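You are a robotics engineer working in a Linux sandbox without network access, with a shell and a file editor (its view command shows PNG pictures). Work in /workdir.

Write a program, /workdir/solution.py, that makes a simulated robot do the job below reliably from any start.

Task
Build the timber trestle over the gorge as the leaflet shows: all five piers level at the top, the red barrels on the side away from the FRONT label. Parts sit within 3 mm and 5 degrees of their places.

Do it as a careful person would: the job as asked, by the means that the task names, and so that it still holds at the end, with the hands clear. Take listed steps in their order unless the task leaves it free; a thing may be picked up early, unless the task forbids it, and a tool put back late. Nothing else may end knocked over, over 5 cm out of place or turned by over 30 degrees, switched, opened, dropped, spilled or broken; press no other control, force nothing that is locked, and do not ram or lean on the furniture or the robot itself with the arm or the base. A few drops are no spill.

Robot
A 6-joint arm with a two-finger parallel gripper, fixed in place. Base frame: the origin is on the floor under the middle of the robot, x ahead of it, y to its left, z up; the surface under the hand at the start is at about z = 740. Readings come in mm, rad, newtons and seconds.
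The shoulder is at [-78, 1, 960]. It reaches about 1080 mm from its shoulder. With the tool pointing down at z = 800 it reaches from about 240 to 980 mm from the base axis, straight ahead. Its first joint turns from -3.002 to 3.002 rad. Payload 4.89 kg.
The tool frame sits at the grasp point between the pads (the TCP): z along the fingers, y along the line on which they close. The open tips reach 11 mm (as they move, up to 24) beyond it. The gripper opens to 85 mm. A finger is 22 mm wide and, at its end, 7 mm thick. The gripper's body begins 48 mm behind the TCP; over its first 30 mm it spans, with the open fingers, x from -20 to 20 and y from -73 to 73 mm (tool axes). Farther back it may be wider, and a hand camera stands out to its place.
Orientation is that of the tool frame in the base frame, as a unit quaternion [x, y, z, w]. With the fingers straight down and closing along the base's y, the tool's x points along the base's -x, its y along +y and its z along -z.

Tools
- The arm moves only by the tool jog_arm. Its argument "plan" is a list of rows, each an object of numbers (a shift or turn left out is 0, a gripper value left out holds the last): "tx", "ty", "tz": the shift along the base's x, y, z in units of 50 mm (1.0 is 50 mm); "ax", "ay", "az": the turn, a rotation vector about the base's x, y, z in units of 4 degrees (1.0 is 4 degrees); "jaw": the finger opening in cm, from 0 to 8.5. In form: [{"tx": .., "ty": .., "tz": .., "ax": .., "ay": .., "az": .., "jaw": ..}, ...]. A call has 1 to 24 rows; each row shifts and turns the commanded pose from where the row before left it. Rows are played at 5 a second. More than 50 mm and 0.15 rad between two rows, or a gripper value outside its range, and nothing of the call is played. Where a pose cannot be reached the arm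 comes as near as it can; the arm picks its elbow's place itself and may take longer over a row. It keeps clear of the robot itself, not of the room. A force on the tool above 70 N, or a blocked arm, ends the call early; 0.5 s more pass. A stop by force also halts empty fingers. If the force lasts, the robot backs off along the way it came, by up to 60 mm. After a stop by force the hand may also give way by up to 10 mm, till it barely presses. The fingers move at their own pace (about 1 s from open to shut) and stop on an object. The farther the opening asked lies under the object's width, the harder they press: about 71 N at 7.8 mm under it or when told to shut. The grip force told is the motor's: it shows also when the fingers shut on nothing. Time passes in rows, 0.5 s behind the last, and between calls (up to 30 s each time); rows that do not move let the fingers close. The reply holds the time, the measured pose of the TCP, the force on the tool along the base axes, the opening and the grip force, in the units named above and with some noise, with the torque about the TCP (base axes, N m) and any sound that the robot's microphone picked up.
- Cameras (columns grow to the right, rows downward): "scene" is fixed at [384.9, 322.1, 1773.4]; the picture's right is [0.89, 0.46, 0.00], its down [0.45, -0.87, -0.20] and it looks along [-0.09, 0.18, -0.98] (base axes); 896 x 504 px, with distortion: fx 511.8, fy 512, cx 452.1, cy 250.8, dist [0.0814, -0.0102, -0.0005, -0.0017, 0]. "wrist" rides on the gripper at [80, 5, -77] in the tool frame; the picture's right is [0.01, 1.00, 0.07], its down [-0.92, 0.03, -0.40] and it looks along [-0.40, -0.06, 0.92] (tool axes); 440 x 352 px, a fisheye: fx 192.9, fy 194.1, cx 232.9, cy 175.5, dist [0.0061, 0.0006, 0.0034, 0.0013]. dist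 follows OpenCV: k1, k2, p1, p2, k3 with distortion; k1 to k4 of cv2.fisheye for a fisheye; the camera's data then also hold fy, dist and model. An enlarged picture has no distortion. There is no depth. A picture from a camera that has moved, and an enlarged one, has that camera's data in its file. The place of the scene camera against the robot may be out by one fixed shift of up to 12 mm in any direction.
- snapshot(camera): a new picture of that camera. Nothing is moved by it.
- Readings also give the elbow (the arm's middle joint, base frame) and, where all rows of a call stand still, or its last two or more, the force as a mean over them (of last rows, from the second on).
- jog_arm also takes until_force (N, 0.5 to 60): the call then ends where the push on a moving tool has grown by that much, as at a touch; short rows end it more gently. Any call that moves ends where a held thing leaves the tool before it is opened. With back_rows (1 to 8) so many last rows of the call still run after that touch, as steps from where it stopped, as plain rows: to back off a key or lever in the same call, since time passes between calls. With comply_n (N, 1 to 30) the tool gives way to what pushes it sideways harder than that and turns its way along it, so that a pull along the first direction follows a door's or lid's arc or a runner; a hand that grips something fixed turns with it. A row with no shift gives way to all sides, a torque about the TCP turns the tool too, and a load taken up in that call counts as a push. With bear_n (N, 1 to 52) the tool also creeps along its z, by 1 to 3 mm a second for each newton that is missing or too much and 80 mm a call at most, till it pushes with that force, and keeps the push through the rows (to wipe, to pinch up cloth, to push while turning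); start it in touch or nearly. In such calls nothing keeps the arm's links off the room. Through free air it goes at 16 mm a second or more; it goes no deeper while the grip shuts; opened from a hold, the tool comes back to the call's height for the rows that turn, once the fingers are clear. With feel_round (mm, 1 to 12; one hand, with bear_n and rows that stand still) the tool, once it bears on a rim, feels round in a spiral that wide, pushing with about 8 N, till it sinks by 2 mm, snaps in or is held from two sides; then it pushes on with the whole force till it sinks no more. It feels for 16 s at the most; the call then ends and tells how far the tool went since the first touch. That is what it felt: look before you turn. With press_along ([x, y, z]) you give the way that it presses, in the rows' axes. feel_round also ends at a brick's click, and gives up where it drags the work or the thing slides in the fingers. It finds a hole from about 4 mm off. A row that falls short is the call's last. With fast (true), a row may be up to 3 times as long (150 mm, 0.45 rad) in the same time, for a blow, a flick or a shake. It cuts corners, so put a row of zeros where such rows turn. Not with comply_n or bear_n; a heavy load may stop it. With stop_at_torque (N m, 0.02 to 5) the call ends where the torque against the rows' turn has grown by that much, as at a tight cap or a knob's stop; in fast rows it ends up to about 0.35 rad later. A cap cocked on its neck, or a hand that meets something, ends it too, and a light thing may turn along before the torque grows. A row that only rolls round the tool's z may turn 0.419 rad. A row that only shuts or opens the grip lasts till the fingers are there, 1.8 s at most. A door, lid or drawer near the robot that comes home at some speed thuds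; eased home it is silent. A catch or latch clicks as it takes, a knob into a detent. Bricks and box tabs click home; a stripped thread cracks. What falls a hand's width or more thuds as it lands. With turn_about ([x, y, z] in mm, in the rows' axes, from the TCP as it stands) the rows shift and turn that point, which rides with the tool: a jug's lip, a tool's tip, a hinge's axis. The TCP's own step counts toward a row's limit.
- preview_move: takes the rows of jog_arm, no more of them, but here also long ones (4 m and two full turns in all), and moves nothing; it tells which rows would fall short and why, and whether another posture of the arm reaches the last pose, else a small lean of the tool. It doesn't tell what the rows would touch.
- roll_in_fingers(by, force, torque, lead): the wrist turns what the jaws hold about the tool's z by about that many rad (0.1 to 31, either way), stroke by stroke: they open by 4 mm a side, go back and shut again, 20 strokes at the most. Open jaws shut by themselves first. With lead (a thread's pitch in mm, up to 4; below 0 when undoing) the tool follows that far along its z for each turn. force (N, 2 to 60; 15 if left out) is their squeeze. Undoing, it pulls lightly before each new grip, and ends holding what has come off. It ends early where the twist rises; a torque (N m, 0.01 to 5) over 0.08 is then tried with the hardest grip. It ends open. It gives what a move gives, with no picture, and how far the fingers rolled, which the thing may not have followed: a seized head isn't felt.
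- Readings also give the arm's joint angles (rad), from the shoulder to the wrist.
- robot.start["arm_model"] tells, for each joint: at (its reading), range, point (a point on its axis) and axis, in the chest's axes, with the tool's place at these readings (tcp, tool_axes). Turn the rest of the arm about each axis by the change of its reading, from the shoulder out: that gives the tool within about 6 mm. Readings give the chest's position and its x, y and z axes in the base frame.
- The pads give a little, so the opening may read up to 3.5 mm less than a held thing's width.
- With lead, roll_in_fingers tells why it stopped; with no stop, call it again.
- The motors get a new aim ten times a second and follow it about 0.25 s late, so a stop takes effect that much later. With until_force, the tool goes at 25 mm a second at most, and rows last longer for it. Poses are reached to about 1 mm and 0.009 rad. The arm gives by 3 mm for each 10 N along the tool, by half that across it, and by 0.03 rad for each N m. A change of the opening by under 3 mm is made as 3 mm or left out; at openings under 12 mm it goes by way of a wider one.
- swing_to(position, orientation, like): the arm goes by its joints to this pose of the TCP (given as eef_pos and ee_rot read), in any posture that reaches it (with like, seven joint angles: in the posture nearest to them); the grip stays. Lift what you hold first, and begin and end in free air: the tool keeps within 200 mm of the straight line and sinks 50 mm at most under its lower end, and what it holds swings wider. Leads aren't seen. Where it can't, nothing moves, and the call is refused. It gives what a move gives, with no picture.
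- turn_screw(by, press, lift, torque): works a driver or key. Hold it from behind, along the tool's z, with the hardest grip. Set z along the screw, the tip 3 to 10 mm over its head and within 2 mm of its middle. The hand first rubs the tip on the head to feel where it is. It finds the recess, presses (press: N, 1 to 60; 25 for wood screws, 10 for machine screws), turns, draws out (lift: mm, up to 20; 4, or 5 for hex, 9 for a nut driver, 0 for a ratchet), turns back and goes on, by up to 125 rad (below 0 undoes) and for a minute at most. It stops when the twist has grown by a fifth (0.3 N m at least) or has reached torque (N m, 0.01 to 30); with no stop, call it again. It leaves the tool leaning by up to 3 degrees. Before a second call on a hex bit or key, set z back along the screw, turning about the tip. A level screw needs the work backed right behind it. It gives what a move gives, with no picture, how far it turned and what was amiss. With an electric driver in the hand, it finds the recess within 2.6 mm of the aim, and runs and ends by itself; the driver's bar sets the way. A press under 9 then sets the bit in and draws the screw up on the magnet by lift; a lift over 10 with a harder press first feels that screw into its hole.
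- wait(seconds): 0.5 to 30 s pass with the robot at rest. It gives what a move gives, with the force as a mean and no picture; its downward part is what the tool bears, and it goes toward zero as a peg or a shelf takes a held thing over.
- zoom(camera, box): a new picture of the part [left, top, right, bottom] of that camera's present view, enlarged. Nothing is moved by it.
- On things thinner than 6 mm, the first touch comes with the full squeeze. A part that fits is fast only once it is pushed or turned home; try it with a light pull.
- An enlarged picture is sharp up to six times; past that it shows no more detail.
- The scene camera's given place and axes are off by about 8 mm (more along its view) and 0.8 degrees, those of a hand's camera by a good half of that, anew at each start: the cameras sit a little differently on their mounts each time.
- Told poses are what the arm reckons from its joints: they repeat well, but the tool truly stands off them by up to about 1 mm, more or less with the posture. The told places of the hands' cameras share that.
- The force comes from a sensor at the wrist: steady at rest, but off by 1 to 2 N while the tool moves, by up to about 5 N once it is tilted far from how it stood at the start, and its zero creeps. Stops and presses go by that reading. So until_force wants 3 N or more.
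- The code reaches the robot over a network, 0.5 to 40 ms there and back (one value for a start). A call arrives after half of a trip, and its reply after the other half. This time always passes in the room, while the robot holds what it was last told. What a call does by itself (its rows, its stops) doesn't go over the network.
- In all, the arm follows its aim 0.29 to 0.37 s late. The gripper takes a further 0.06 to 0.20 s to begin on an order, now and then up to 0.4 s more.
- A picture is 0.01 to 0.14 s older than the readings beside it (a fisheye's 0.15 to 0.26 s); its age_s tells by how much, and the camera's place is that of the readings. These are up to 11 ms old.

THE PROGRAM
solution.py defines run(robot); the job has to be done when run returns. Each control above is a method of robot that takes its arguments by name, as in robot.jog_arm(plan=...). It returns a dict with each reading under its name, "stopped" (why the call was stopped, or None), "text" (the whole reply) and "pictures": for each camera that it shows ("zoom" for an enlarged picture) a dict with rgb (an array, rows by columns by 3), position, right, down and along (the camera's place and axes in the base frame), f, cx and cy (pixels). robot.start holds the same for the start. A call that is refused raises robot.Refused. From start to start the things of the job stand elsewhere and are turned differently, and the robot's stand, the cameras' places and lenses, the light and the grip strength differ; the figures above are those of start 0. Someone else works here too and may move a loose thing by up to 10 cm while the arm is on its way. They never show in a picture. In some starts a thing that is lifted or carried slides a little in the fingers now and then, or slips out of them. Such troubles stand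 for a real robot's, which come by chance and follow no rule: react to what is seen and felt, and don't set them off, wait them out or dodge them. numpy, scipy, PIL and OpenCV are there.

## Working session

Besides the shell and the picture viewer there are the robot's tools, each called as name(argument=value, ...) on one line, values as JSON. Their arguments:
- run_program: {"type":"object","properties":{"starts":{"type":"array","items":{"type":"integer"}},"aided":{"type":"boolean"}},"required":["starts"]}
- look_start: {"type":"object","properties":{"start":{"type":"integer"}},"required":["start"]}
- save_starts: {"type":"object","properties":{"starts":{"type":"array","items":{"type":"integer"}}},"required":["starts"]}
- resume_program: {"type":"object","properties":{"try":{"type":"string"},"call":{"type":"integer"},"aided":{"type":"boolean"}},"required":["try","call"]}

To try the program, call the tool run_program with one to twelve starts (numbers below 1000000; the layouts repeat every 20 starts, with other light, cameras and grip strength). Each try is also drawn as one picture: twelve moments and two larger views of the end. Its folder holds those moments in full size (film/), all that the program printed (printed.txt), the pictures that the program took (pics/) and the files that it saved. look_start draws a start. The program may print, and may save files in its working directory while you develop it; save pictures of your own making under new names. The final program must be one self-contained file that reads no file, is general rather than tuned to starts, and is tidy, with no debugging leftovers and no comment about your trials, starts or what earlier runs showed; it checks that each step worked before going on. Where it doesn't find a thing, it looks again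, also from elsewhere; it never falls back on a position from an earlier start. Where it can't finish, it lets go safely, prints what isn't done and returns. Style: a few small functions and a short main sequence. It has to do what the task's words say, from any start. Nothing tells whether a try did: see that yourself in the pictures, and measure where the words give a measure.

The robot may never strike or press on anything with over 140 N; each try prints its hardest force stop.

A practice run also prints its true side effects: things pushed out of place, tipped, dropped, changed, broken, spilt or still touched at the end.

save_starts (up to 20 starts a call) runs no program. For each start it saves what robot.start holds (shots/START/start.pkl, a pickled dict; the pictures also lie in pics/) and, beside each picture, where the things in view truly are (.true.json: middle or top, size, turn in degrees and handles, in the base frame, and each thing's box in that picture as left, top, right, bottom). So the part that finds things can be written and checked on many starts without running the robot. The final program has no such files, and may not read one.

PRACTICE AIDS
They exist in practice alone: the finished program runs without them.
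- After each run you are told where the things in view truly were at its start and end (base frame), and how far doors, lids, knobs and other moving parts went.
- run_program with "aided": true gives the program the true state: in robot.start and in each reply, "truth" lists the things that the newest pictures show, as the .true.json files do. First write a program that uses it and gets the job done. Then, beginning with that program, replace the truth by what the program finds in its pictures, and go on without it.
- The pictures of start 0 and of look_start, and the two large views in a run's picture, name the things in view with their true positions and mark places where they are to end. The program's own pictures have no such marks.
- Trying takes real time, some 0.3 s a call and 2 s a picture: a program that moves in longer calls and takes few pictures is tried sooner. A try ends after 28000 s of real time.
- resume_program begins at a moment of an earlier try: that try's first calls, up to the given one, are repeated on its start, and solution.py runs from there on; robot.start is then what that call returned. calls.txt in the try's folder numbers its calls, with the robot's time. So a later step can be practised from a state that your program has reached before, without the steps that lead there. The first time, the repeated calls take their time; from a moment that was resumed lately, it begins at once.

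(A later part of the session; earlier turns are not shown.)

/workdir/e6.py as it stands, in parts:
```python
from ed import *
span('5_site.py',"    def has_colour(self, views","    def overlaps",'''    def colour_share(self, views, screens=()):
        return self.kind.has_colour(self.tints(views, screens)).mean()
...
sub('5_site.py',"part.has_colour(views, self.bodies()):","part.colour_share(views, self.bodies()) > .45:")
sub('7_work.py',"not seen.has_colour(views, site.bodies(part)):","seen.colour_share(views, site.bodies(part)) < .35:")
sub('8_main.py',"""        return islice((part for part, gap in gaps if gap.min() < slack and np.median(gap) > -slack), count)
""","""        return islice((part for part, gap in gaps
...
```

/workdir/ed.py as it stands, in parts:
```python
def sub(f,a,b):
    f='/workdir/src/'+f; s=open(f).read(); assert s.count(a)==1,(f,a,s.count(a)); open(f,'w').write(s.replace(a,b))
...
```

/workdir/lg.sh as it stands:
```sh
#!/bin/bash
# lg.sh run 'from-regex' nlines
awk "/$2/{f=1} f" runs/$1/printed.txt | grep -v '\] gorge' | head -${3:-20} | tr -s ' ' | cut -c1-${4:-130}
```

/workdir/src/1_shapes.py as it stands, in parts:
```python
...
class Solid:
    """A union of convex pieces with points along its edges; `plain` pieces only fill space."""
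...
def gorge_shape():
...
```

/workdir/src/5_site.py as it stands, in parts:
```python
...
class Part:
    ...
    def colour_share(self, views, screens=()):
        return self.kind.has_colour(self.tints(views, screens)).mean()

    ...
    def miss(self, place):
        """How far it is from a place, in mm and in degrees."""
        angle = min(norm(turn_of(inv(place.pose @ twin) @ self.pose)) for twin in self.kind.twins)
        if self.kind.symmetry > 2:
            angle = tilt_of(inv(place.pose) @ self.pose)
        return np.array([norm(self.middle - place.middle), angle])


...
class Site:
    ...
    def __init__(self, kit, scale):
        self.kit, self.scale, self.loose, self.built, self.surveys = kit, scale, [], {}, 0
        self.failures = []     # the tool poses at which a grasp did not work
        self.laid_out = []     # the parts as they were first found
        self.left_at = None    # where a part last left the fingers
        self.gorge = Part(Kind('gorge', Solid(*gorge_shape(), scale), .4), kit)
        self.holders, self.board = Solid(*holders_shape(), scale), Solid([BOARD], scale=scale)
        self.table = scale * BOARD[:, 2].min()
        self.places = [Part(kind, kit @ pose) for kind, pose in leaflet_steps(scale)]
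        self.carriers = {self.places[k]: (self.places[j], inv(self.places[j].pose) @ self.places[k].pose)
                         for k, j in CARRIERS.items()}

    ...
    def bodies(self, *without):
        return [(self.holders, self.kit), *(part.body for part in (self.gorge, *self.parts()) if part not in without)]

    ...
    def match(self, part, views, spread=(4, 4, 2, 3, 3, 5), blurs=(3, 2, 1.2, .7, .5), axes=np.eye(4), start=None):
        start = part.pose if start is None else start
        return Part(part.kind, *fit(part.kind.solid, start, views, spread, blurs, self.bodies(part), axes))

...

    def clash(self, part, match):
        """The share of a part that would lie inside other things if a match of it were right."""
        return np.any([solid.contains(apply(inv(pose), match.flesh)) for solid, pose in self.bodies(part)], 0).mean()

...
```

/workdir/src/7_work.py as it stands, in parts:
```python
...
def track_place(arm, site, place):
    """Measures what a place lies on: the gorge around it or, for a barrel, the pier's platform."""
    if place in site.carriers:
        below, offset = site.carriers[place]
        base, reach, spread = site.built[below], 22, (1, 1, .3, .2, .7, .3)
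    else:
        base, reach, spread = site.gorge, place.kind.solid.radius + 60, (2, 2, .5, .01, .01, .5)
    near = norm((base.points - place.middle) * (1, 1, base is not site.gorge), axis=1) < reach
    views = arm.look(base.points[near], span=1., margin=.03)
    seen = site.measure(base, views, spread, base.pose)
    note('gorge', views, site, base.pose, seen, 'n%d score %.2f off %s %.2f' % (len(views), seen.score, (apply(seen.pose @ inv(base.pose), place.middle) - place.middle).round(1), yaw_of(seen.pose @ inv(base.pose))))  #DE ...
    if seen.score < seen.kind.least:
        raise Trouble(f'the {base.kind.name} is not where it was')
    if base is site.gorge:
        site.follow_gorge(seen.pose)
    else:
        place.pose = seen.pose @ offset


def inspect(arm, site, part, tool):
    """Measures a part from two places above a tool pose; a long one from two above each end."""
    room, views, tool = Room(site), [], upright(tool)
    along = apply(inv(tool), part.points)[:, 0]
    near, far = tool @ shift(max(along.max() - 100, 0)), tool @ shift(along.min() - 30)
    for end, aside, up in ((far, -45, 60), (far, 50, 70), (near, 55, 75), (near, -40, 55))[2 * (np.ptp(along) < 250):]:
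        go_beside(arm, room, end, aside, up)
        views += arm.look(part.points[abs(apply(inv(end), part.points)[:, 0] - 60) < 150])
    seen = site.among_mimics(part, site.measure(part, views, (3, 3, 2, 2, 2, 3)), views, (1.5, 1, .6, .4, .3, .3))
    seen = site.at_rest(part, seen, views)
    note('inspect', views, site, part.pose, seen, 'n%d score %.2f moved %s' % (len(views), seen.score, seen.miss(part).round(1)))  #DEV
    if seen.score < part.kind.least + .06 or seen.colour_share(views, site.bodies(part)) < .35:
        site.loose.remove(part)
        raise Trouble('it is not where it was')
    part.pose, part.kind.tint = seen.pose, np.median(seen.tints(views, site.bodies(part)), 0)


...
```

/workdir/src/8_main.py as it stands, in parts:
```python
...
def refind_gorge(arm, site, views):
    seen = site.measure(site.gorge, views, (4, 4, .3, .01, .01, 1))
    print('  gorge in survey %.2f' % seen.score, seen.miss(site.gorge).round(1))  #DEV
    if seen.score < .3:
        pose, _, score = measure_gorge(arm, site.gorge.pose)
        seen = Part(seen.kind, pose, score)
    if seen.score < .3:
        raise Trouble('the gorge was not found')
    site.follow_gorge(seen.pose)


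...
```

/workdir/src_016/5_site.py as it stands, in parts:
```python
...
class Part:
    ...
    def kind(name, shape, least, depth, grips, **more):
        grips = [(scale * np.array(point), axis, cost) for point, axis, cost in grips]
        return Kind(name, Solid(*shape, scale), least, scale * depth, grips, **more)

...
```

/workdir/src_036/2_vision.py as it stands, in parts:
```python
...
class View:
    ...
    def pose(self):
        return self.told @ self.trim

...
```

View /workdir/v/a.png

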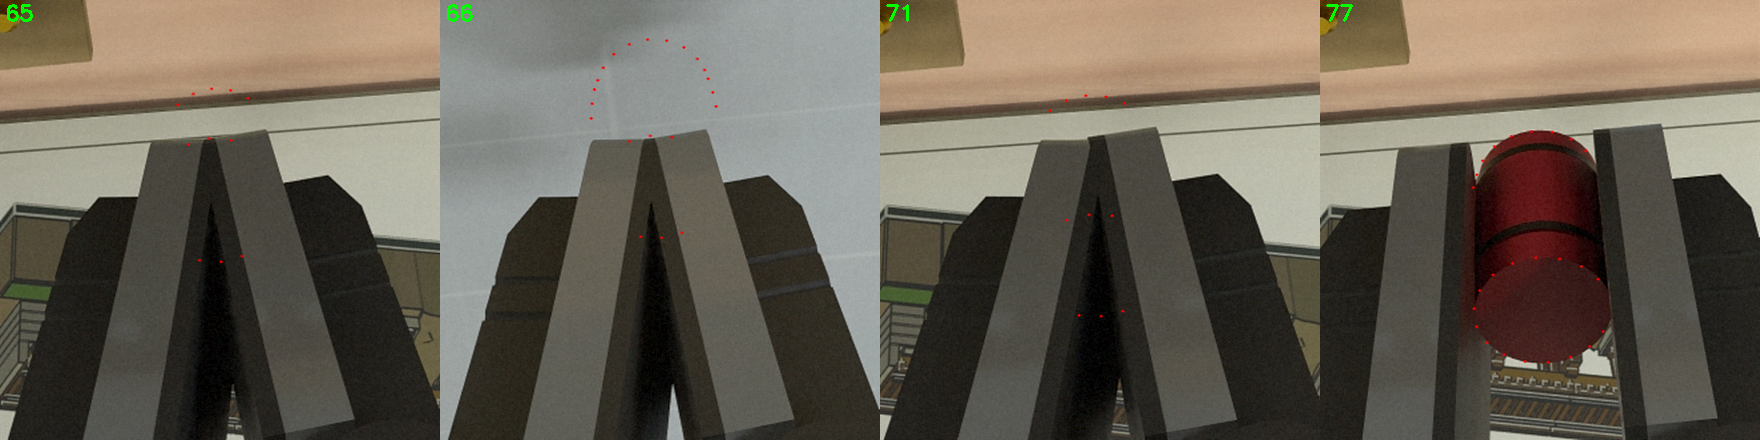

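```bash
cd /workdir && sed -n '570,583p;656,667p' runs/039_start65/calls.txt | cut -c1-220; ls runs/039_start65 | head; grep -n "missing" runs/039_start65/printed.txt | cut -c1-400
```

```text
570 724.7 s jog_arm
571 725.8 s jog_arm
572 727.8 s jog_arm
573 729.7 s jog_arm
574 731.4 s jog_arm
575 737.1 s jog_arm
576 738.3 s jog_arm
577 738.4 s zoom
578 740.6 s jog_arm
579 744.9 s jog_arm
580 744.9 s zoom
581 747.7 s jog_arm
582 749.3 s jog_arm
583 751.0 s jog_arm
656 815.2 s jog_arm
657 817.3 s jog_arm
658 819.8 s jog_arm
659 821.5 s jog_arm
660 826.6 s jog_arm
661 826.6 s zoom
662 828.8 s jog_arm
663 833.1 s jog_arm
664 833.1 s zoom
665 835.9 s jog_arm
666 837.5 s jog_arm
667 839.2 s jog_arm
calls.txt
film
film.png
n001.pkl
n002.pkl
n003.pkl
n004.pkl
n005.pkl
n006.pkl
n007.pkl
5:missing [] [('deck', [-285.0, -95.0, 6.0], 0, 0.69), ('deck', [268.0, -110.0, 7.0], 0, 0.66), ('stringer', [-4.0, -147.0, 5.0], 0, 0.66), ('stringer', [254.0, -223.0, -4.0], 0, 0.62), ('abutment', [-374.0, -167.0, 23.0], 0, 0.58), ('abutment', [409.0, -93.0, 14.0], 0, 0.53), ('barrel', [-324.0, -149.0, 9.0], 0, 0.86), ('barrel', [320.0, -159.0, 9.0], 0, 0.82)]
131:missing [] [('deck', [206.0, -107.0, 7.0], 0, 0.68)]
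184:missing [] [('barrel', [191.0, -191.0, 9.0], 0, 0.83)]
198:missing [] [('barrel', [181.0, -192.0, 9.0], 0, 0.84)]
212:missing [] []
```

```bash
cd /workdir && cp -r src src_039 && cat > e7.py <<'E'
from ed import *
sub('5_site.py','''        self.laid_out = []     # the parts as they were first found
''','''        self.doubted = []      # the close matches that were too weak
        self.laid_out = []     # the parts as they were first found
''')
sub('5_site.py',"Solid(*gorge_shape(), scale), .4), kit)","Solid(*gorge_shape(), scale), .32), kit)")
sub('5_site.py','''    def clash(self, part, match):''','''    def convinces(self, match):
        """Whether a close match is good enough. In poor light it is weak, but keeps coming up in the same pose."""
        repeats = sum(other.kind is match.kind and (match.miss(other) < 1.5).all() for other in self.doubted)
        return match.score > match.kind.least + .06 * (1 - min(repeats, 2))

    def clash(self, part, match):''')
sub('7_work.py','''    if seen.score < part.kind.least + .06 or seen.colour_share(views, site.bodies(part)) < .35:
        site.loose.remove(part)
''','''    if not site.convinces(seen) or seen.colour_share(views, site.bodies(part)) < .35:
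        site.loose.remove(part)
        site.doubted.append(seen)
''')
sub('8_main.py','''    if seen.score < .3:
        pose, _''','''    if seen.score < seen.kind.least:
        pose, _''')
sub('8_main.py','''    if seen.score < .3:
        raise''','''    if seen.score < seen.kind.least:
        raise''')
E
python3 e7.py && ./opt.sh ""
```

```text
1730 solution.py
```

run_program(starts=[74,75,76,77,78,79,80,81,82,88,89,92])

```text
start 74: the program ran to its end; ended at 733 s after 592 calls; force stops 0; side effects: none; picture: runs/040_start74/film.png
truly, at the start (base frame, mm): shortest timber pier middle [485.0, 700.0, 763.0], turned -176.0 degrees; medium timber pier middle [-109.0, 664.0, 778.0], turned 4.0 degrees; tallest timber pier middle [-50.0, 661.0, 787.0], turned -176.0 degrees; tall timber pier middle [426.0, 702.0, 783.0], turned 4.0 degrees; short timber pier middle [-167.0, 653.0, 769.0], turned -176.0 degrees; stone abutment middle [41.0, 477.0, 765.0], turned 108.0 degrees; long stringer middle [191.0, 576.0, 747.0], turned -172.0 degrees; track deck middle [-92.0, 550.0, 748.0], turned 170.0 degrees; red water barrel middle [-125.0, 504.0, 751.0], turned -102.0 degrees; stone abutment middle [116.0, 466.0, 765.0], turned 44.0 degrees; long stringer middle [202.0, 543.0, 747.0], turned -172.0 degrees; track deck middle [496.0, 601.0, 748.0], turned -154.0 degrees; red water barrel middle [514.0, 545.0, 751.0], turned 23.0 degrees
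truly, at the end (base frame, mm): shortest timber pier middle [80.0, 671.0, 820.0], turned -176.0 degrees; medium timber pier middle [133.0, 682.0, 811.0], turned 4.0 degrees; tallest timber pier middle [188.0, 679.0, 796.0], turned -176.0 degrees; tall timber pier middle [242.0, 689.0, 805.0], turned 4.0 degrees; short timber pier middle [297.0, 687.0, 814.0], turned -176.0 degrees; stone abutment middle [352.0, 691.0, 829.0], turned 4.0 degrees; long stringer middle [190.0, 663.0, 843.0], turned -176.0 degrees; track deck middle [103.0, 673.0, 850.0], turned 4.0 degrees; red water barrel middle [130.0, 721.0, 849.0], turned -102.0 degrees; stone abutment middle [25.0, 667.0, 829.0], turned -176.0 degrees; long stringer middle [188.0, 695.0, 843.0], turned -176.0 degrees; track deck middle [273.0, 685.0, 850.0], turned -176.0 degrees; red water barrel middle [240.0, 729.0, 849.0], turned 21.0 degrees
                                                                                                                                                                                                                                                                                                                                                                                                                                                                                                                                                                                                                                                                                                                                                                                                                                                                                                                                                                                                                                                                                                                                                                                                                                                                                                                                                                                                                                                                                                                                           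                                                                                                                                                                                                                                                                                                                                                                                                                                                                                                                                                                                                                                                                                                                                                                                                                                                                                                                                                                      BUILT 13 ['short pier: stopped in row 15: the held thing left the to @248'] t 1201

start 75: the program ran to its end; ended at 742 s after 610 calls; force stops 0; side effects: none; picture: runs/040_start75/film.png
truly, at the start (base frame, mm): shortest timber pier middle [731.0, 497.0, 769.0], turned 168.0 degrees; medium timber pier middle [181.0, 620.0, 782.0], turned -12.0 degrees; tallest timber pier middle [234.0, 603.0, 791.0], turned 168.0 degrees; tall timber pier middle [678.0, 514.0, 788.0], turned -12.0 degrees; short timber pier middle [125.0, 626.0, 774.0], turned 168.0 degrees; stone abutment middle [216.0, 498.0, 771.0], turned 135.0 degrees; long stringer middle [447.0, 441.0, 754.0], turned 154.0 degrees; track deck middle [31.0, 533.0, 751.0], turned 168.0 degrees; red water barrel middle [116.0, 442.0, 757.0], turned -43.0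 degrees; stone abutment middle [777.0, 500.0, 771.0], turned -154.0 degrees; long stringer middle [496.0, 325.0, 745.0], turned -14.0 degrees; track deck middle [764.0, 365.0, 754.0], turned -73.0 degrees; red water barrel middle [711.0, 324.0, 757.0], turned -119.0 degrees
truly, at the end (base frame, mm): shortest timber pier middle [354.0, 577.0, 822.0], turned 168.0 degrees; medium timber pier middle [406.0, 573.0, 814.0], turned -12.0 degrees; tallest timber pier middle [455.0, 556.0, 800.0], turned 168.0 degrees; tall timber pier middle [507.0, 551.0, 808.0], turned -12.0 degrees; short timber pier middle [557.0, 534.0, 817.0], turned 168.0 degrees; stone abutment middle [608.0, 523.0, 832.0], turned -12.0 degrees; long stringer middle [459.0, 570.0, 844.0], turned 168.0 degrees; track deck middle [534.0, 539.0, 851.0], turned -12.0 degrees; red water barrel middle [413.0, 608.0, 850.0], turned -44.0 degrees; stone abutment middle [304.0, 588.0, 832.0], turned 168.0 degrees; long stringer middle [453.0, 541.0, 844.0], turned 168.0 degrees; track deck middle [377.0, 573.0, 851.0], turned 168.0 degrees; red water barrel middle [516.0, 588.0, 850.0], turned -117.0 degrees
                                                                                                                                                                                                                                                                                                                                                                                                                                                                                                                                                                                                                                                                                                                                                                                                                                                                                                                                                                                                                                                                                                                                                                                                                                                   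                                                                                                                                                                                                                                                                                                                                                                                                                                                                                                                                                                                                                                                                                                                                                                                                                                                                                                                                                                                                                                                                                                                                                                                                                                                                    BUILT 13 ['deck: stopped in row 18: the held thing left the to @427'] t 1182

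start 76: the program ran to its end; ended at 805 s after 713 calls; force stops 0; side effects: none; picture: runs/040_start76/film.png
truly, at the start (base frame, mm): shortest timber pier middle [746.0, 452.0, 776.0], turned 167.0 degrees; medium timber pier middle [185.0, 591.0, 790.0], turned -13.0 degrees; tallest timber pier middle [239.0, 572.0, 799.0], turned 167.0 degrees; tall timber pier middle [692.0, 471.0, 796.0], turned -13.0 degrees; short timber pier middle [128.0, 598.0, 782.0], turned 167.0 degrees; stone abutment middle [305.0, 377.0, 778.0], turned -177.0 degrees; long stringer middle [441.0, 415.0, 761.0], turned 169.0 degrees; track deck middle [171.0, 492.0, 762.0], turned 167.0 degrees; red water barrel middle [141.0, 436.0, 764.0], turned 158.0 degrees; stone abutment middle [819.0, 473.0, 778.0], turned -61.0 degrees; long stringer middle [611.0, 277.0, 761.0], turned 166.0 degrees; track deck middle [697.0, 342.0, 762.0], turned 164.0 degrees; red water barrel middle [714.0, 287.0, 764.0], turned 37.0 degrees; plaster gorge middle [465.0, 518.0, 790.0], turned -13.0 degrees; trestle kit board middle [452.0, 463.0, 755.0], turned -13.0 degrees
truly, at the end (base frame, mm): shortest timber pier middle [362.0, 543.0, 831.0], turned 166.0 degrees; medium timber pier middle [415.0, 537.0, 823.0], turned -13.0 degrees; tallest timber pier middle [465.0, 519.0, 809.0], turned 166.0 degrees; tall timber pier middle [518.0, 512.0, 817.0], turned -13.0 degrees; short timber pier middle [568.0, 494.0, 826.0], turned 166.0 degrees; stone abutment middle [310.0, 555.0, 841.0], turned 166.0 degrees; long stringer middle [462.0, 504.0, 854.0], turned 167.0 degrees; track deck middle [385.0, 538.0, 861.0], turned 167.0 degrees; red water barrel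 middle [424.0, 575.0, 860.0], turned 158.0 degrees; stone abutment middle [620.0, 482.0, 841.0], turned -13.0 degrees; long stringer middle [468.0, 533.0, 854.0], turned 167.0 degrees; track deck middle [545.0, 500.0, 861.0], turned 167.0 degrees; red water barrel middle [527.0, 550.0, 860.0], turned 41.0 degrees
                                                                                                                                                                                                                                                                                                                                                                                                                                                                                                                                                                                                                                                                                                                                                                                                                                                                                                                                                                                                                                                                                                                                                                                                                                                                                                                                                                                                                                                                                                                                                                                                                                                                                                                                                                                                                                                                                                                                                                                                                                                                                                                                                                    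                                                                                                                                                                                                                                                                                    BUILT 13 ['abutment: it is not where it was @122', 'abutment: it is not where it was @179', 'abutment: it is not where it was @237'] t 1294

start 77: the program ran to its end; ended at 760 s after 587 calls; force stops 0; side effects: none; picture: runs/040_start77/film.png
truly, at the start (base frame, mm): shortest timber pier middle [727.0, 634.0, 769.0], turned 170.0 degrees; medium timber pier middle [134.0, 744.0, 784.0], turned -10.0 degrees; tallest timber pier middle [191.0, 727.0, 793.0], turned 170.0 degrees; tall timber pier middle [669.0, 650.0, 790.0], turned -10.0 degrees; short timber pier middle [74.0, 748.0, 775.0], turned 170.0 degrees; stone abutment middle [40.0, 576.0, 771.0], turned -82.0 degrees; long stringer middle [416.0, 595.0, 753.0], turned 165.0 degrees; track deck middle [127.0, 634.0, 754.0], turned 166.0 degrees; red water barrel middle [90.0, 584.0, 757.0], turned 86.0 degrees; stone abutment middle [643.0, 380.0, 751.0], turned -104.0 degrees; long stringer middle [376.0, 487.0, 753.0], turned 162.0 degrees; track deck middle [693.0, 527.0, 754.0], turned 171.0 degrees; red water barrel middle [707.0, 463.0, 757.0], turned 50.0 degrees
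truly, at the end (base frame, mm): shortest timber pier middle [321.0, 705.0, 827.0], turned 170.0 degrees; medium timber pier middle [377.0, 703.0, 817.0], turned -10.0 degrees; tallest timber pier middle [430.0, 686.0, 803.0], turned 170.0 degrees; tall timber pier middle [485.0, 683.0, 812.0], turned -10.0 degrees; short timber pier middle [539.0, 667.0, 821.0], turned 170.0 degrees; stone abutment middle [266.0, 715.0, 836.0], turned 170.0 degrees; long stringer middle [427.0, 671.0, 850.0], turned -10.0 degrees; track deck middle [514.0, 672.0, 858.0], turned -10.0 degrees; red water barrel middle [384.0, 742.0, 857.0], turned 87.0 degrees; stone abutment middle [594.0, 657.0, 837.0], turned -10.0 degrees; long stringer middle [433.0, 702.0, 850.0], turned 170.0 degrees; track deck middle [345.0, 701.0, 858.0], turned 170.0 degrees; red water barrel middle [493.0, 723.0, 857.0], turned 48.0 degrees
                                                                                                                                                                                                                                                                                                                                                                                                                                                                                                                                                                                                                                                                                                                                                                                                                                                                                                                                                                                                                                                                                                                                                                                                                                                                                                                                                                                                                                                                                                                                          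                                                                                                                                                                                                                                                                                                                                                                                                                                                                                                                                                                                                                                                                                                                                                                                                                                                                                                                                                                                                                                       BUILT 13 [] t 1217

start 78: the program ran to its end; ended at 1015 s after 852 calls; force stops 0; side effects: none; picture: runs/040_start78/film.png
truly, at the start (base frame, mm): shortest timber pier middle [730.0, 203.0, 776.0], turned 144.0 degrees; medium timber pier middle [259.0, 557.0, 790.0], turned -36.0 degrees; tallest timber pier middle [302.0, 517.0, 799.0], turned 144.0 degrees; tall timber pier middle [687.0, 242.0, 796.0], turned -36.0 degrees; short timber pier middle [208.0, 585.0, 781.0], turned 144.0 degrees; stone abutment middle [208.0, 401.0, 778.0], turned -170.0 degrees; long stringer middle [410.0, 539.0, 760.0], turned 143.0 degrees; track deck middle [88.0, 499.0, 759.0], turned -152.0 degrees; red water barrel middle [150.0, 448.0, 763.0], turned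 -50.0 degrees; stone abutment middle [437.0, 110.0, 769.0], turned -151.0 degrees; long stringer middle [419.0, 258.0, 760.0], turned 144.0 degrees; track deck middle [667.0, 132.0, 761.0], turned -14.0 degrees; red water barrel middle [603.0, 90.0, 763.0], turned -79.0 degrees; trestle leaflet middle [523.0, 630.0, 878.0], turned -37.0 degrees; plaster gorge middle [493.0, 377.0, 789.0], turned -36.0 degrees; trestle kit board middle [458.0, 330.0, 754.0], turned -36.0 degrees
truly, at the end (base frame, mm): shortest timber pier middle [406.0, 441.0, 832.0], turned 144.0 degrees; medium timber pier middle [453.0, 415.0, 823.0], turned -36.0 degrees; tallest timber pier middle [493.0, 377.0, 808.0], turned 144.0 degrees; tall timber pier middle [540.0, 350.0, 817.0], turned -36.0 degrees; short timber pier middle [580.0, 313.0, 826.0], turned 144.0 degrees; stone abutment middle [624.0, 281.0, 841.0], turned -36.0 degrees; long stringer middle [484.0, 364.0, 855.0], turned 144.0 degrees; track deck middle [561.0, 327.0, 862.0], turned 144.0 degrees; red water barrel middle [476.0, 446.0, 861.0], turned -49.0 degrees; stone abutment middle [362.0, 473.0, 841.0], turned 144.0 degrees; long stringer middle [503.0, 389.0, 855.0], turned 144.0 degrees; track deck middle [425.0, 427.0, 862.0], turned -36.0 degrees; red water barrel middle [564.0, 382.0, 861.0], turned -80.0 degrees
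                                                                                                                                                                                                                                                                                                                                                                                                                                                                                                                                                                                                                                                                                                                                                                                                                                                                                                                                                                                                                                                                                                                                                                                                                                                                                                                                                                                                                                                                                                                                                                                                                                                                                                                                                                                                                                                                                                                                                                                                                                                                                                                                                                                                                                                                                                                                                                                                                                                                              BUILT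 13 ['stringer: stopped in row 5: the held thing left the too @403', 'stringer: the arm fell short @519'] t 1458

start 79: the program ran to its end; ended at 664 s after 536 calls; force stops 0; side effects: none; picture: runs/040_start79/film.png
truly, at the start (base frame, mm): shortest timber pier middle [317.0, 800.0, 762.0], turned -165.0 degrees; medium timber pier middle [-244.0, 661.0, 776.0], turned 15.0 degrees; tallest timber pier middle [-187.0, 669.0, 785.0], turned -165.0 degrees; tall timber pier middle [260.0, 791.0, 782.0], turned 15.0 degrees; short timber pier middle [-311.0, 639.0, 768.0], turned -167.0 degrees; stone abutment middle [-344.0, 572.0, 756.0], turned -23.0 degrees; long stringer middle [66.0, 627.0, 747.0], turned -168.0 degrees; track deck middle [-205.0, 572.0, 748.0], turned 6.0 degrees; red water barrel middle [-234.0, 498.0, 750.0], turned 57.0 degrees; stone abutment middle [195.0, 577.0, 764.0], turned -78.0 degrees; long stringer middle [57.0, 591.0, 747.0], turned -166.0 degrees; track deck middle [345.0, 708.0, 748.0], turned 28.0 degrees; red water barrel middle [348.0, 644.0, 750.0], turned 57.0 degrees; trestle kit board middle [51.0, 672.0, 741.0], turned 15.0 degrees; plaster gorge middle [37.0, 727.0, 776.0], turned 15.0 degrees
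truly, at the end (base frame, mm): shortest timber pier middle [-66.0, 701.0, 817.0], turned -165.0 degrees; medium timber pier middle [-16.0, 721.0, 809.0], turned 15.0 degrees; tallest timber pier middle [37.0, 728.0, 795.0], turned -165.0 degrees; tall timber pier middle [87.0, 747.0, 803.0], turned 14.0 degrees; short timber pier middle [140.0, 754.0, 812.0], turned -165.0 degrees; stone abutment middle [191.0, 768.0, 827.0], turned 15.0 degrees; long stringer middle [42.0, 713.0, 840.0], turned 15.0 degrees; track deck middle [117.0, 749.0, 847.0], turned -165.0 degrees; red water barrel middle [-25.0, 758.0, 846.0], turned 57.0 degrees; stone abutment middle [-117.0, 688.0, 827.0], turned -165.0 degrees; track deck middle [-42.0, 708.0, 847.0], turned 15.0 degrees; red water barrel middle [78.0, 784.0, 846.0], turned 58.0 degrees
                                                                                                                                                                                                                                                                                                                                                                                                                                                                                                                                                                                                                                                                                                                                                                                                                                                                                                                                                                                                                                                                                                                                                                                                                                                                                                                                                                                                                                                                                                                                                                                                               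                                                                                                                                                                                                                                                                                                                                                                                                                                                                                                                                                                                                                                                                                                                                                                                                                                                                                                                                                                  BUILT 13 [] t 1134

start 80: the program ran to its end; ended at 843 s after 688 calls; force stops 0; side effects: none; picture: runs/040_start80/film.png
truly, at the start (base frame, mm): shortest timber pier middle [480.0, 726.0, 770.0], turned -169.0 degrees; medium timber pier middle [-89.0, 619.0, 784.0], turned 11.0 degrees; tallest timber pier middle [-32.0, 624.0, 793.0], turned -169.0 degrees; tall timber pier middle [423.0, 721.0, 789.0], turned 11.0 degrees; short timber pier middle [-144.0, 601.0, 775.0], turned -169.0 degrees; stone abutment middle [69.0, 414.0, 768.0], turned -10.0 degrees; long stringer middle [219.0, 587.0, 754.0], turned -173.0 degrees; track deck middle [-55.0, 502.0, 755.0], turned 180.0 degrees; red water barrel middle [-67.0, 453.0, 758.0], turned -132.0 degrees; stone abutment middle [574.0, 558.0, 772.0], turned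 150.0 degrees; long stringer middle [224.0, 532.0, 754.0], turned -169.0 degrees; track deck middle [254.0, 483.0, 755.0], turned 10.0 degrees; red water barrel middle [499.0, 586.0, 758.0], turned -139.0 degrees
truly, at the end (base frame, mm): shortest timber pier middle [92.0, 648.0, 825.0], turned -168.0 degrees; medium timber pier middle [142.0, 666.0, 816.0], turned 12.0 degrees; tallest timber pier middle [196.0, 669.0, 802.0], turned -169.0 degrees; tall timber pier middle [247.0, 685.0, 810.0], turned 11.0 degrees; short timber pier middle [300.0, 690.0, 819.0], turned -169.0 degrees; stone abutment middle [40.0, 638.0, 834.0], turned -169.0 degrees; long stringer middle [200.0, 655.0, 847.0], turned 11.0 degrees; track deck middle [277.0, 686.0, 855.0], turned 11.0 degrees; red water barrel middle [135.0, 703.0, 854.0], turned -132.0 degrees; stone abutment middle [353.0, 701.0, 834.0], turned 11.0 degrees; long stringer middle [193.0, 684.0, 847.0], turned -169.0 degrees; track deck middle [115.0, 653.0, 855.0], turned 11.0 degrees; red water barrel middle [240.0, 723.0, 854.0], turned -140.0 degrees
                                                                                                                                                                                                                                                                                                                                                                                                                                                                                                                                                                                                                                                                                                                                                                                                                                                                                                                                                                                                                                                                                                                                                                                                                                                                                                                   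                                                                                                                                                                                                                                                                                                                                                                                                                                                                                                                                                                                                                                                                                                                                                                                                                                                                                                                                                                                                                                                                                                                                                                                                BUILT 13 ['abutment: stopped in row 9: the held thing left the too @106'] t 1265

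start 81: the program ran to its end; ended at 1078 s after 877 calls; force stops 0; side effects: none; picture: runs/040_start81/film.png
truly, at the start (base frame, mm): shortest timber pier middle [651.0, 634.0, 763.0], turned 170.0 degrees; medium timber pier middle [60.0, 748.0, 778.0], turned -10.0 degrees; tallest timber pier middle [117.0, 731.0, 787.0], turned 170.0 degrees; tall timber pier middle [593.0, 651.0, 784.0], turned -10.0 degrees; short timber pier middle [0.0, 752.0, 769.0], turned 170.0 degrees; stone abutment middle [-55.0, 852.0, 745.0], turned -178.0 degrees; long stringer middle [136.0, 491.0, 739.0], turned 169.0 degrees; track deck middle [33.0, 644.0, 748.0], turned 155.0 degrees; red water barrel middle [18.0, 571.0, 751.0], turned 105.0 degrees; stone abutment middle [613.0, 428.0, 765.0], turned -109.0 degrees; long stringer middle [325.0, 553.0, 747.0], turned -12.0 degrees; track deck middle [624.0, 541.0, 748.0], turned 18.0 degrees; red water barrel middle [604.0, 482.0, 751.0], turned 147.0 degrees; trestle kit board middle [344.0, 629.0, 741.0], turned -10.0 degrees; plaster gorge middle [355.0, 688.0, 777.0], turned -10.0 degrees
truly, at the end (base frame, mm): shortest timber pier middle [246.0, 707.0, 821.0], turned 170.0 degrees; medium timber pier middle [302.0, 704.0, 811.0], turned -10.0 degrees; tallest timber pier middle [355.0, 688.0, 797.0], turned 169.0 degrees; tall timber pier middle [410.0, 684.0, 806.0], turned -10.0 degrees; short timber pier middle [463.0, 668.0, 815.0], turned 170.0 degrees; stone abutment middle [518.0, 658.0, 830.0], turned -10.0 degrees; long stringer middle [351.0, 672.0, 844.0], turned -10.0 degrees; track deck middle [439.0, 672.0, 852.0], turned -10.0 degrees; red water barrel middle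 [309.0, 743.0, 850.0], turned 120.0 degrees; stone abutment middle [191.0, 717.0, 830.0], turned 170.0 degrees; long stringer middle [358.0, 703.0, 844.0], turned -10.0 degrees; track deck middle [270.0, 703.0, 852.0], turned -10.0 degrees; red water barrel middle [418.0, 723.0, 850.0], turned 147.0 degrees
                                                                                                                                                                                                                                                                                                                                                                                                                                                                                                                                                                                                                                                                                                                                                                                                                                                                                                                                                                                                                                                                                                                                                                                                                                                                                                                                                                                                                                                                                                                                                                                                                                                                                                                                                                                                                                                                                                                                                                                                                                                                                                                                                                          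                                                                                                                                                                                                                                                                        BUILT 13 ['abutment: it is not where it was @161', 'abutment: it does not go into its seat @327', 'barrel: it has slid off the pads @716'] t 1530

start 82: the program ran to its end; ended at 781 s after 640 calls; force stops 0; side effects: none; picture: runs/040_start82/film.png
truly, at the start (base frame, mm): shortest timber pier middle [683.0, 524.0, 768.0], turned 166.0 degrees; medium timber pier middle [118.0, 671.0, 783.0], turned -14.0 degrees; tallest timber pier middle [172.0, 651.0, 791.0], turned 166.0 degrees; tall timber pier middle [629.0, 544.0, 788.0], turned -14.0 degrees; short timber pier middle [61.0, 679.0, 774.0], turned 166.0 degrees; stone abutment middle [63.0, 470.0, 770.0], turned -169.0 degrees; long stringer middle [258.0, 425.0, 753.0], turned 174.0 degrees; track deck middle [98.0, 558.0, 754.0], turned 149.0 degrees; red water barrel middle [51.0, 515.0, 756.0], turned -97.0 degrees; stone abutment middle [606.0, 310.0, 767.0], turned 21.0 degrees; long stringer middle [354.0, 459.0, 753.0], turned 164.0 degrees; track deck middle [661.0, 423.0, 754.0], turned 156.0 degrees; red water barrel middle [712.0, 496.0, 756.0], turned 92.0 degrees
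truly, at the end (base frame, mm): shortest timber pier middle [296.0, 620.0, 824.0], turned 166.0 degrees; medium timber pier middle [350.0, 614.0, 815.0], turned -14.0 degrees; tallest timber pier middle [400.0, 595.0, 801.0], turned 166.0 degrees; tall timber pier middle [453.0, 588.0, 809.0], turned -14.0 degrees; short timber pier middle [504.0, 569.0, 818.0], turned 166.0 degrees; stone abutment middle [244.0, 633.0, 834.0], turned 166.0 degrees; long stringer middle [404.0, 610.0, 847.0], turned 166.0 degrees; track deck middle [319.0, 615.0, 854.0], turned -14.0 degrees; red water barrel middle [359.0, 652.0, 853.0], turned -97.0 degrees; stone abutment middle [556.0, 556.0, 834.0], turned -14.0 degrees; long stringer middle [397.0, 580.0, 847.0], turned 166.0 degrees; track deck middle [481.0, 575.0, 854.0], turned 166.0 degrees; red water barrel middle [463.0, 626.0, 853.0], turned 152.0 degrees
                                                                                                                                                                                                                                                                                                                                                                                                                                                                                                                                                                                                                                                                                                                                                                                                                                                                                                                                                                                                                                                                                                                                                                                                                                                                                                                                                                                                                                                                                                                                        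                                                                                                                                                                                                                                                                                                                                                                                                                                                                                                                                                                                                                                                                                                                                                                                                                                                                                                                                                                                               BUILT 13 ['stringer: the fingers met something @352'] t 1227

start 88: the program ran to its end; ended at 1042 s after 877 calls; force stops 0; side effects: none; picture: runs/040_start88/film.png
truly, at the start (base frame, mm): shortest timber pier middle [591.0, 608.0, 773.0], turned 173.0 degrees; medium timber pier middle [10.0, 683.0, 787.0], turned -7.0 degrees; tallest timber pier middle [67.0, 670.0, 796.0], turned 173.0 degrees; tall timber pier middle [535.0, 621.0, 793.0], turned -7.0 degrees; short timber pier middle [-48.0, 683.0, 779.0], turned 173.0 degrees; stone abutment middle [57.0, 507.0, 775.0], turned -44.0 degrees; long stringer middle [270.0, 553.0, 757.0], turned 168.0 degrees; track deck middle [-94.0, 760.0, 750.0], turned 85.0 degrees; red water barrel middle [-28.0, 541.0, 761.0], turned 63.0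 degrees; stone abutment middle [655.0, 449.0, 775.0], turned -52.0 degrees; long stringer middle [295.0, 485.0, 757.0], turned -18.0 degrees; track deck middle [677.0, 599.0, 758.0], turned -121.0 degrees; red water barrel middle [587.0, 488.0, 761.0], turned -177.0 degrees
truly, at the end (base frame, mm): shortest timber pier middle [194.0, 655.0, 828.0], turned 173.0 degrees; medium timber pier middle [248.0, 656.0, 820.0], turned -7.0 degrees; tallest timber pier middle [301.0, 643.0, 805.0], turned 173.0 degrees; tall timber pier middle [355.0, 642.0, 814.0], turned -7.0 degrees; short timber pier middle [408.0, 630.0, 823.0], turned 173.0 degrees; stone abutment middle [141.0, 662.0, 838.0], turned 173.0 degrees; long stringer middle [299.0, 627.0, 851.0], turned -7.0 degrees; track deck middle [384.0, 633.0, 859.0], turned -7.0 degrees; red water barrel middle [253.0, 694.0, 858.0], turned 64.0 degrees; stone abutment middle [461.0, 624.0, 838.0], turned -7.0 degrees; long stringer middle [303.0, 658.0, 851.0], turned 173.0 degrees; track deck middle [218.0, 653.0, 859.0], turned 173.0 degrees; red water barrel middle [360.0, 680.0, 858.0], turned 69.0 degrees
                                                                                                                                                                                                                                                                                                                                                                                                                                                                                                                                                                                                                                                                                                                                                                                                                                                                                                                                                                                                                                                                                                                                                                                                                                                           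                                                                                                                                                                                                                                                                                                                                                                                                                                                                                                                                                                                                                                                                                                                                                                                                                                                                                                                                                                                                                                                                                                                                                                    BUILT 13 ['deck: the fingers did not shut on it @478', 'barrel: it has slid off the pads @617', 'barrel: stopped in row 20: the held thing left the to @699'] t 1491

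start 89: the program ran to its end; ended at 681 s after 533 calls; force stops 0; side effects: none; picture: runs/040_start89/film.png
truly, at the start (base frame, mm): shortest timber pier middle [471.0, 613.0, 769.0], turned -175.0 degrees; medium timber pier middle [-95.0, 570.0, 782.0], turned 5.0 degrees; tallest timber pier middle [-39.0, 568.0, 791.0], turned -175.0 degrees; tall timber pier middle [414.0, 614.0, 788.0], turned 5.0 degrees; short timber pier middle [-150.0, 558.0, 774.0], turned -175.0 degrees; stone abutment middle [-137.0, 338.0, 767.0], turned -177.0 degrees; long stringer middle [195.0, 484.0, 754.0], turned 3.0 degrees; track deck middle [-81.0, 465.0, 754.0], turned -169.0 degrees; red water barrel middle [-128.0, 405.0, 757.0], turned 129.0 degrees; stone abutment middle [506.0, 398.0, 767.0], turned 135.0 degrees; long stringer middle [162.0, 392.0, 754.0], turned 4.0 degrees; track deck middle [479.0, 520.0, 754.0], turned -179.0 degrees; red water barrel middle [502.0, 467.0, 757.0], turned 1.0 degrees
truly, at the end (base frame, mm): shortest timber pier middle [84.0, 579.0, 823.0], turned -175.0 degrees; medium timber pier middle [136.0, 591.0, 814.0], turned 5.0 degrees; tallest timber pier middle [188.0, 589.0, 800.0], turned -175.0 degrees; tall timber pier middle [240.0, 599.0, 808.0], turned 5.0 degrees; short timber pier middle [292.0, 598.0, 817.0], turned -175.0 degrees; stone abutment middle [33.0, 575.0, 832.0], turned -175.0 degrees; long stringer middle [190.0, 574.0, 845.0], turned -175.0 degrees; track deck middle [108.0, 582.0, 852.0], turned -175.0 degrees; red water barrel middle [132.0, 628.0, 851.0], turned 130.0 degrees; stone abutment middle [344.0, 602.0, 832.0], turned 5.0 degrees; long stringer middle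 [187.0, 604.0, 845.0], turned 5.0 degrees; track deck middle [269.0, 595.0, 852.0], turned -175.0 degrees; red water barrel middle [236.0, 637.0, 851.0], turned 3.0 degrees
                                                                                                                                                                                                                                                                                                                                                                                                                                                                                                                                                                                                                                                                                                                                                                                                                                                                                                                                                                                                                                                                                                                                                                                                                                                                                                                                                                                                                                                                                                                                                                                                                                                                                                                                                                                                                                                                                                                                                                                                                                                                                                                                                                                                                                                                                                                  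                                                                                                                                                                                                                                                               BUILT 13 [] t 1066

start 92: the program ran to its end; ended at 802 s after 657 calls; force stops 0; side effects: none; picture: runs/040_start92/film.png
truly, at the start (base frame, mm): shortest timber pier middle [644.0, 534.0, 763.0], turned 176.0 degrees; medium timber pier middle [78.0, 583.0, 777.0], turned -4.0 degrees; tallest timber pier middle [134.0, 572.0, 786.0], turned 176.0 degrees; tall timber pier middle [589.0, 543.0, 783.0], turned -4.0 degrees; short timber pier middle [22.0, 580.0, 769.0], turned 176.0 degrees; stone abutment middle [339.0, 368.0, 765.0], turned -46.0 degrees; long stringer middle [364.0, 455.0, 748.0], turned -179.0 degrees; track deck middle [83.0, 475.0, 749.0], turned 171.0 degrees; red water barrel middle [16.0, 430.0, 751.0], turned 48.0 degrees; stone abutment middle [702.0, 503.0, 765.0], turned -132.0 degrees; long stringer middle [217.0, 646.0, 748.0], turned 175.0 degrees; track deck middle [465.0, 381.0, 749.0], turned 11.0 degrees; red water barrel middle [614.0, 462.0, 751.0], turned 84.0 degrees; trestle kit board middle [357.0, 499.0, 742.0], turned -4.0 degrees; plaster gorge middle [361.0, 555.0, 776.0], turned -4.0 degrees
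truly, at the end (base frame, mm): shortest timber pier middle [257.0, 563.0, 817.0], turned 176.0 degrees; medium timber pier middle [310.0, 565.0, 809.0], turned -4.0 degrees; tallest timber pier middle [361.0, 555.0, 795.0], turned 176.0 degrees; tall timber pier middle [413.0, 557.0, 803.0], turned -4.0 degrees; short timber pier middle [465.0, 547.0, 812.0], turned 175.0 degrees; stone abutment middle [517.0, 543.0, 827.0], turned -4.0 degrees; long stringer middle [363.0, 570.0, 839.0], turned 176.0 degrees; track deck middle [442.0, 549.0, 846.0], turned -4.0 degrees; red water barrel middle [313.0, 602.0, 845.0], turned 48.0 degrees; stone abutment middle [205.0, 566.0, 827.0], turned 175.0 degrees; long stringer middle [359.0, 540.0, 839.0], turned -4.0 degrees; track deck middle [280.0, 561.0, 846.0], turned -5.0 degrees; red water barrel middle [416.0, 595.0, 845.0], turned 61.0 degrees
                                                                                                                                                                                                                                                                                                                                                                                                                                                                                                                                                                                                                                                                                                                                                                                                                                                                                                                                                                                                                                                                                                                                                                                                                                                                                                                                                                                                                                                                                                                                                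                                                                                                                                                                                                                                                                                                                                                                                                                                                                                                                                                                                                                                                                                                                                                                                                                                                                                                                                                                                                                                 BUILT 13 [] t 1207
```

```bash
cd /workdir && ./lg.sh 040_start76 'Next: the abutment' 60 170 | grep -v settle | head -36; echo ======; ./lg.sh 040_start81 'Trouble: it is not' 90 150 | grep -v settle | head -52; echo =====; grep -v settle runs/040_start78/printed.txt | grep -B9 -A6 "fell short" | cut -c1-200; grep -B3 "Trouble: the arm fell" runs/040_start78/printed.txt | cut -c1-400; ls runs/040_start79/film
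```

```text
Next: the abutment
 call 86 t 383
 plan: width 54.9 cost 0.0 at [ 0. 0. 10.] lean 0 -> 0, to place [0. 0.]
 [7] inspect n2 score 0.52 moved [0.5 0.2]
 width 54.8 of 54.9, force 20
 [8] held n2 3s score 0.63 slid [0.4 0.8 0.7] [ 0. 0.2 -0.1]
 hover: off [ 0.3 -0.1] down: off [0.3 0.2 0.1] [ 0.2 0.1 -0.3] [-0.3, -0.4, 1.0] 8: the force on
 [10] inspect n2 score 0.56 moved [0.9 0.4]
 miss [0.9 0.5]
Next: the abutment
 call 118 t 433
 [12] inspect n2 score 0.31 moved [3.3 1. ]
Trouble: it is not where it was
 [13] survey 
 gorge in survey 0.56 [1. 0.]
 [14] close [-158. 1. 115.]
missing [] [('abutment', [323.0, -125.0, -30.0], 92, 0.53)]
Next: the abutment
 call 175 t 514
 [15] inspect n2 score 0.10 moved [9.6 2.2]
Trouble: it is not where it was
 [16] survey 
 gorge in survey 0.56 [0.3 0.1]
 [17] close [-158. 1. 115.]
missing [] [('abutment', [323.0, -122.0, -17.0], 90, 0.56)]
Next: the abutment
 call 233 t 592
 [18] inspect n2 score 0.35 moved [7.3 1.9]
Trouble: it is not where it was
 [19] survey 
 gorge in survey 0.59 [0.2 0. ]
 [20] close [-158. 1. 115.]
missing [] [('abutment', [355.0, 38.0, 23.0], 0, 0.48), ('barrel', [266.0, -173.0, 9.0], 0, 0.79)]
Next: the abutment
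 call 291 t 675
 plan: width 54.9 cost 0.0 at [ 0. 0. 10.] lean 0 -> 0, to place [0. 0.]
======
Trouble: it is not where it was
 [15] survey 
 gorge in survey 0.66 [0.5 0. ]
 [16] close [ 358. -172. 43.]
missing [] [('abutment', [359.0, -172.0, 12.0], 90, 0.69)]
Next: the abutment
 call 214 t 580
 plan: width 57.2 cost 1.5 at [ 2. 0. 14.] lean 50 -> 40, to place [0. 0.]
 [17] inspect n2 score 0.52 moved [0.4 0.3]
 width 57.2 of 57.2, force 41
 [18] held n4 3s score 0.84 slid [-8.4 0.5 6.7] [-0.3 5.8 0.2]
 hover: off [-0.2 0.2] down: off [-6.2 -8.3 6.1] [ 0.1 0.1 -0.1] [0.4, -1.9, 3.2] 10: the force o
 [20] held n1 1s score 0.82 slid [ 0. -0.4 0. ] [-0.1 1.1 -0.1]
 hover: off [-0.4 -0.3] down: off [-4.5 -7.4 6.2] [ 0. -0. 0.] [0.4, -0.4, 1.9] 10: the force o
 [22] held n1 1s score 0.82 slid [-0.2 0.3 0. ] [-0. -0.4 0.1]
 hover: off [0.2 0.3] down: off [-5.7 -7.8 6.5] [0.1 0.1 0.2] [0.5, -1.0, 3.3] 9: the force on
 [24] held n1 1s score 0.82 slid [-0. 0.1 -0.1] [-0. -0.1 -0. ]
 hover: off [-0.5 -0. ] down: off [-3.9 -6.9 6.5] [ 0.2 0.1 -0.1] [0.8, -1.4, 3.1] 10: the force o
 [26] held n1 1s score 0.82 slid [ 0.3 -0.2 -0. ] [-0.1 0.2 -0. ]
 hover: off [ 0.3 -0.4] down: off [-6. -9.1 6. ] [0. 0.2 0.1] [0.7, -1.5, 3.1] 10: the force o
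 [28] held n1 1s score 0.83 slid [-0.2 -0.1 -0. ] [ 0. -0.2 -0. ]
 hover: off [ 0.2 -0.1] down: off [-4.2 -5.7 7.7] [0.1 0.2 0. ] [-0.1, -1.1, 3.9] 9: the force on
 !! at [186. -5. 99.] 57.2 32.7 None
 [30] held n1 1s score 0.92 slid [1.7 0. 0.3] [ 0.3 3. -0.2]
 hover: off [-0.4 -0. ] down: off [-0.3 0.1 -0.4] [-0.3 -0.4 0.3] [0.4, -1.3, 0.5] 9: the force on
Trouble: it does not go into its seat
 [31] survey 
 gorge in survey 0.66 [0.4 0. ]
missing [] []
Next: the abutment
 call 360 t 814
 plan: width 57.2 cost 0.0 at [ 0. -0. 10.] lean 0 -> 0, to place [0. 0.]
 [32] inspect n2 score 0.75 moved [0.6 0.1]
 width 57.2 of 57.2, force 42
 [33] held n4 7s score 0.68 slid [0.2 0.1 0.5] [ 0.1 -0.1 -0.1]
 hover: off [-0.3 0.9] down: off [-0.5 0. 0.4] [ 0.2 -0.1 0.3] [0.2, -1.2, 6.0] 
 [35] inspect n2 score 0.47 moved [0.8 0.4]
 miss [0.7 0.4]
Next: the medium pier
 call 393 t 873
 plan: width 7.9 cost 0.0 at [ 0. -0. 53.] lean 1 -> 0, to place [0. 0.]
 [37] inspect n2 score 0.58 moved [0.3 0.9]
 width 7.5 of 7.9, force 54
 [38] held n2 2s score 0.61 slid [-0.6 -0.5 0.6] [ 0.5 -0.1 -0.2]
 hover: off [0.1 0.1] down: off [ 0.4 0.5 -0.7] [ 0.1 0.2 -0.2] [0.1, -2.9, 7.0] 
 [40] inspect n2 score 0.46 moved [0.4 0.3]
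 miss [0.6 0.3]
Next: the tall pier
 call 422 t 919
 plan: width 7.9 cost 0.0 at [ 0. -0. 65.] lean 0 -> 0, to place [0. 0.]
 [42] inspect n2 score 0.55 moved [0.5 0.4]
 width 8.0 of 7.9, force 54
=====
  call 456 t 954
   t90 0.52 +2.5/24   t180 0.45 -8.5/24   t90 0.65 +21.5/24   t0 0.45 -15.4/24  [48] sides -> 90
  plan: width 11.6 cost 1.5 at [-81.   1.   6.] lean 0 -> 69, to place [42. 21.]
  mimics 0.74 0.74 0.63 0.74 0.74 0.63 0.61 0.73 0.74
  [49] inspect n8 score 0.72 moved [1.6 0.1]
  width 11.7 of 11.6, force 53
  !! at [  -8. -127.   68.] 11.7 53.9 None
  [50] held n3 2s score 0.81 slid [1.1 0.2 2.8] [0.4 3.  0. ]
  hover: off [0.2 0.3]  down: off [ 0.3 -0.1  2.3] [ 0.1 -0.3 -0.1] [0.3, -0.5, 2.7] 13: the force o
Trouble: the arm fell short
  [51] survey 
  gorge in survey 0.65 [0.3 0.1]
missing [] []
Next: the stringer
  call 552 t 1082
   t90 0.86 +9.1/20   t19 0.56 -18.0/18   t90 0.67 +12.9/20   t168 0.63 -4.0/18  [52] sides -> 90
--
  [77] held n1 1s score 0.60 slid [-0.7  0.2 -0.1] [ 0.  -0.2 -0. ]
  [78] gorge n1 score 0.65 off [ 0.1 -0.6  0. ] -0.05
  hover: off [-0.   0.4]  down: off [0.3 0.5 0.4] [ 0.1 -0.1  0.2] [-0.8, -0.4, 7.6] 
  [79] inspect n2 score 0.81 moved [1.1 0.4]
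  miss [1.1 0.4]
  [80] survey 
  gorge in survey 0.62 [0.6 0. ]
missing [] []
The trestle is built.
                                                                                                                                                                                                        
  !! at [  -8. -127.   68.] 11.7 53.9 None
  [50] held n3 2s score 0.81 slid [1.1 0.2 2.8] [0.4 3.  0. ]
  hover: off [0.2 0.3]  down: off [ 0.3 -0.1  2.3] [ 0.1 -0.3 -0.1] [0.3, -0.5, 2.7] 13: the force o
Trouble: the arm fell short
00_0s.png
01_28s.png
02_81s.png
03_107s.png
04_135s.png
05_173s.png
06_225s.png
07_281s.png
08_351s.png
09_435s.png
10_540s.png
11_664s.png
```

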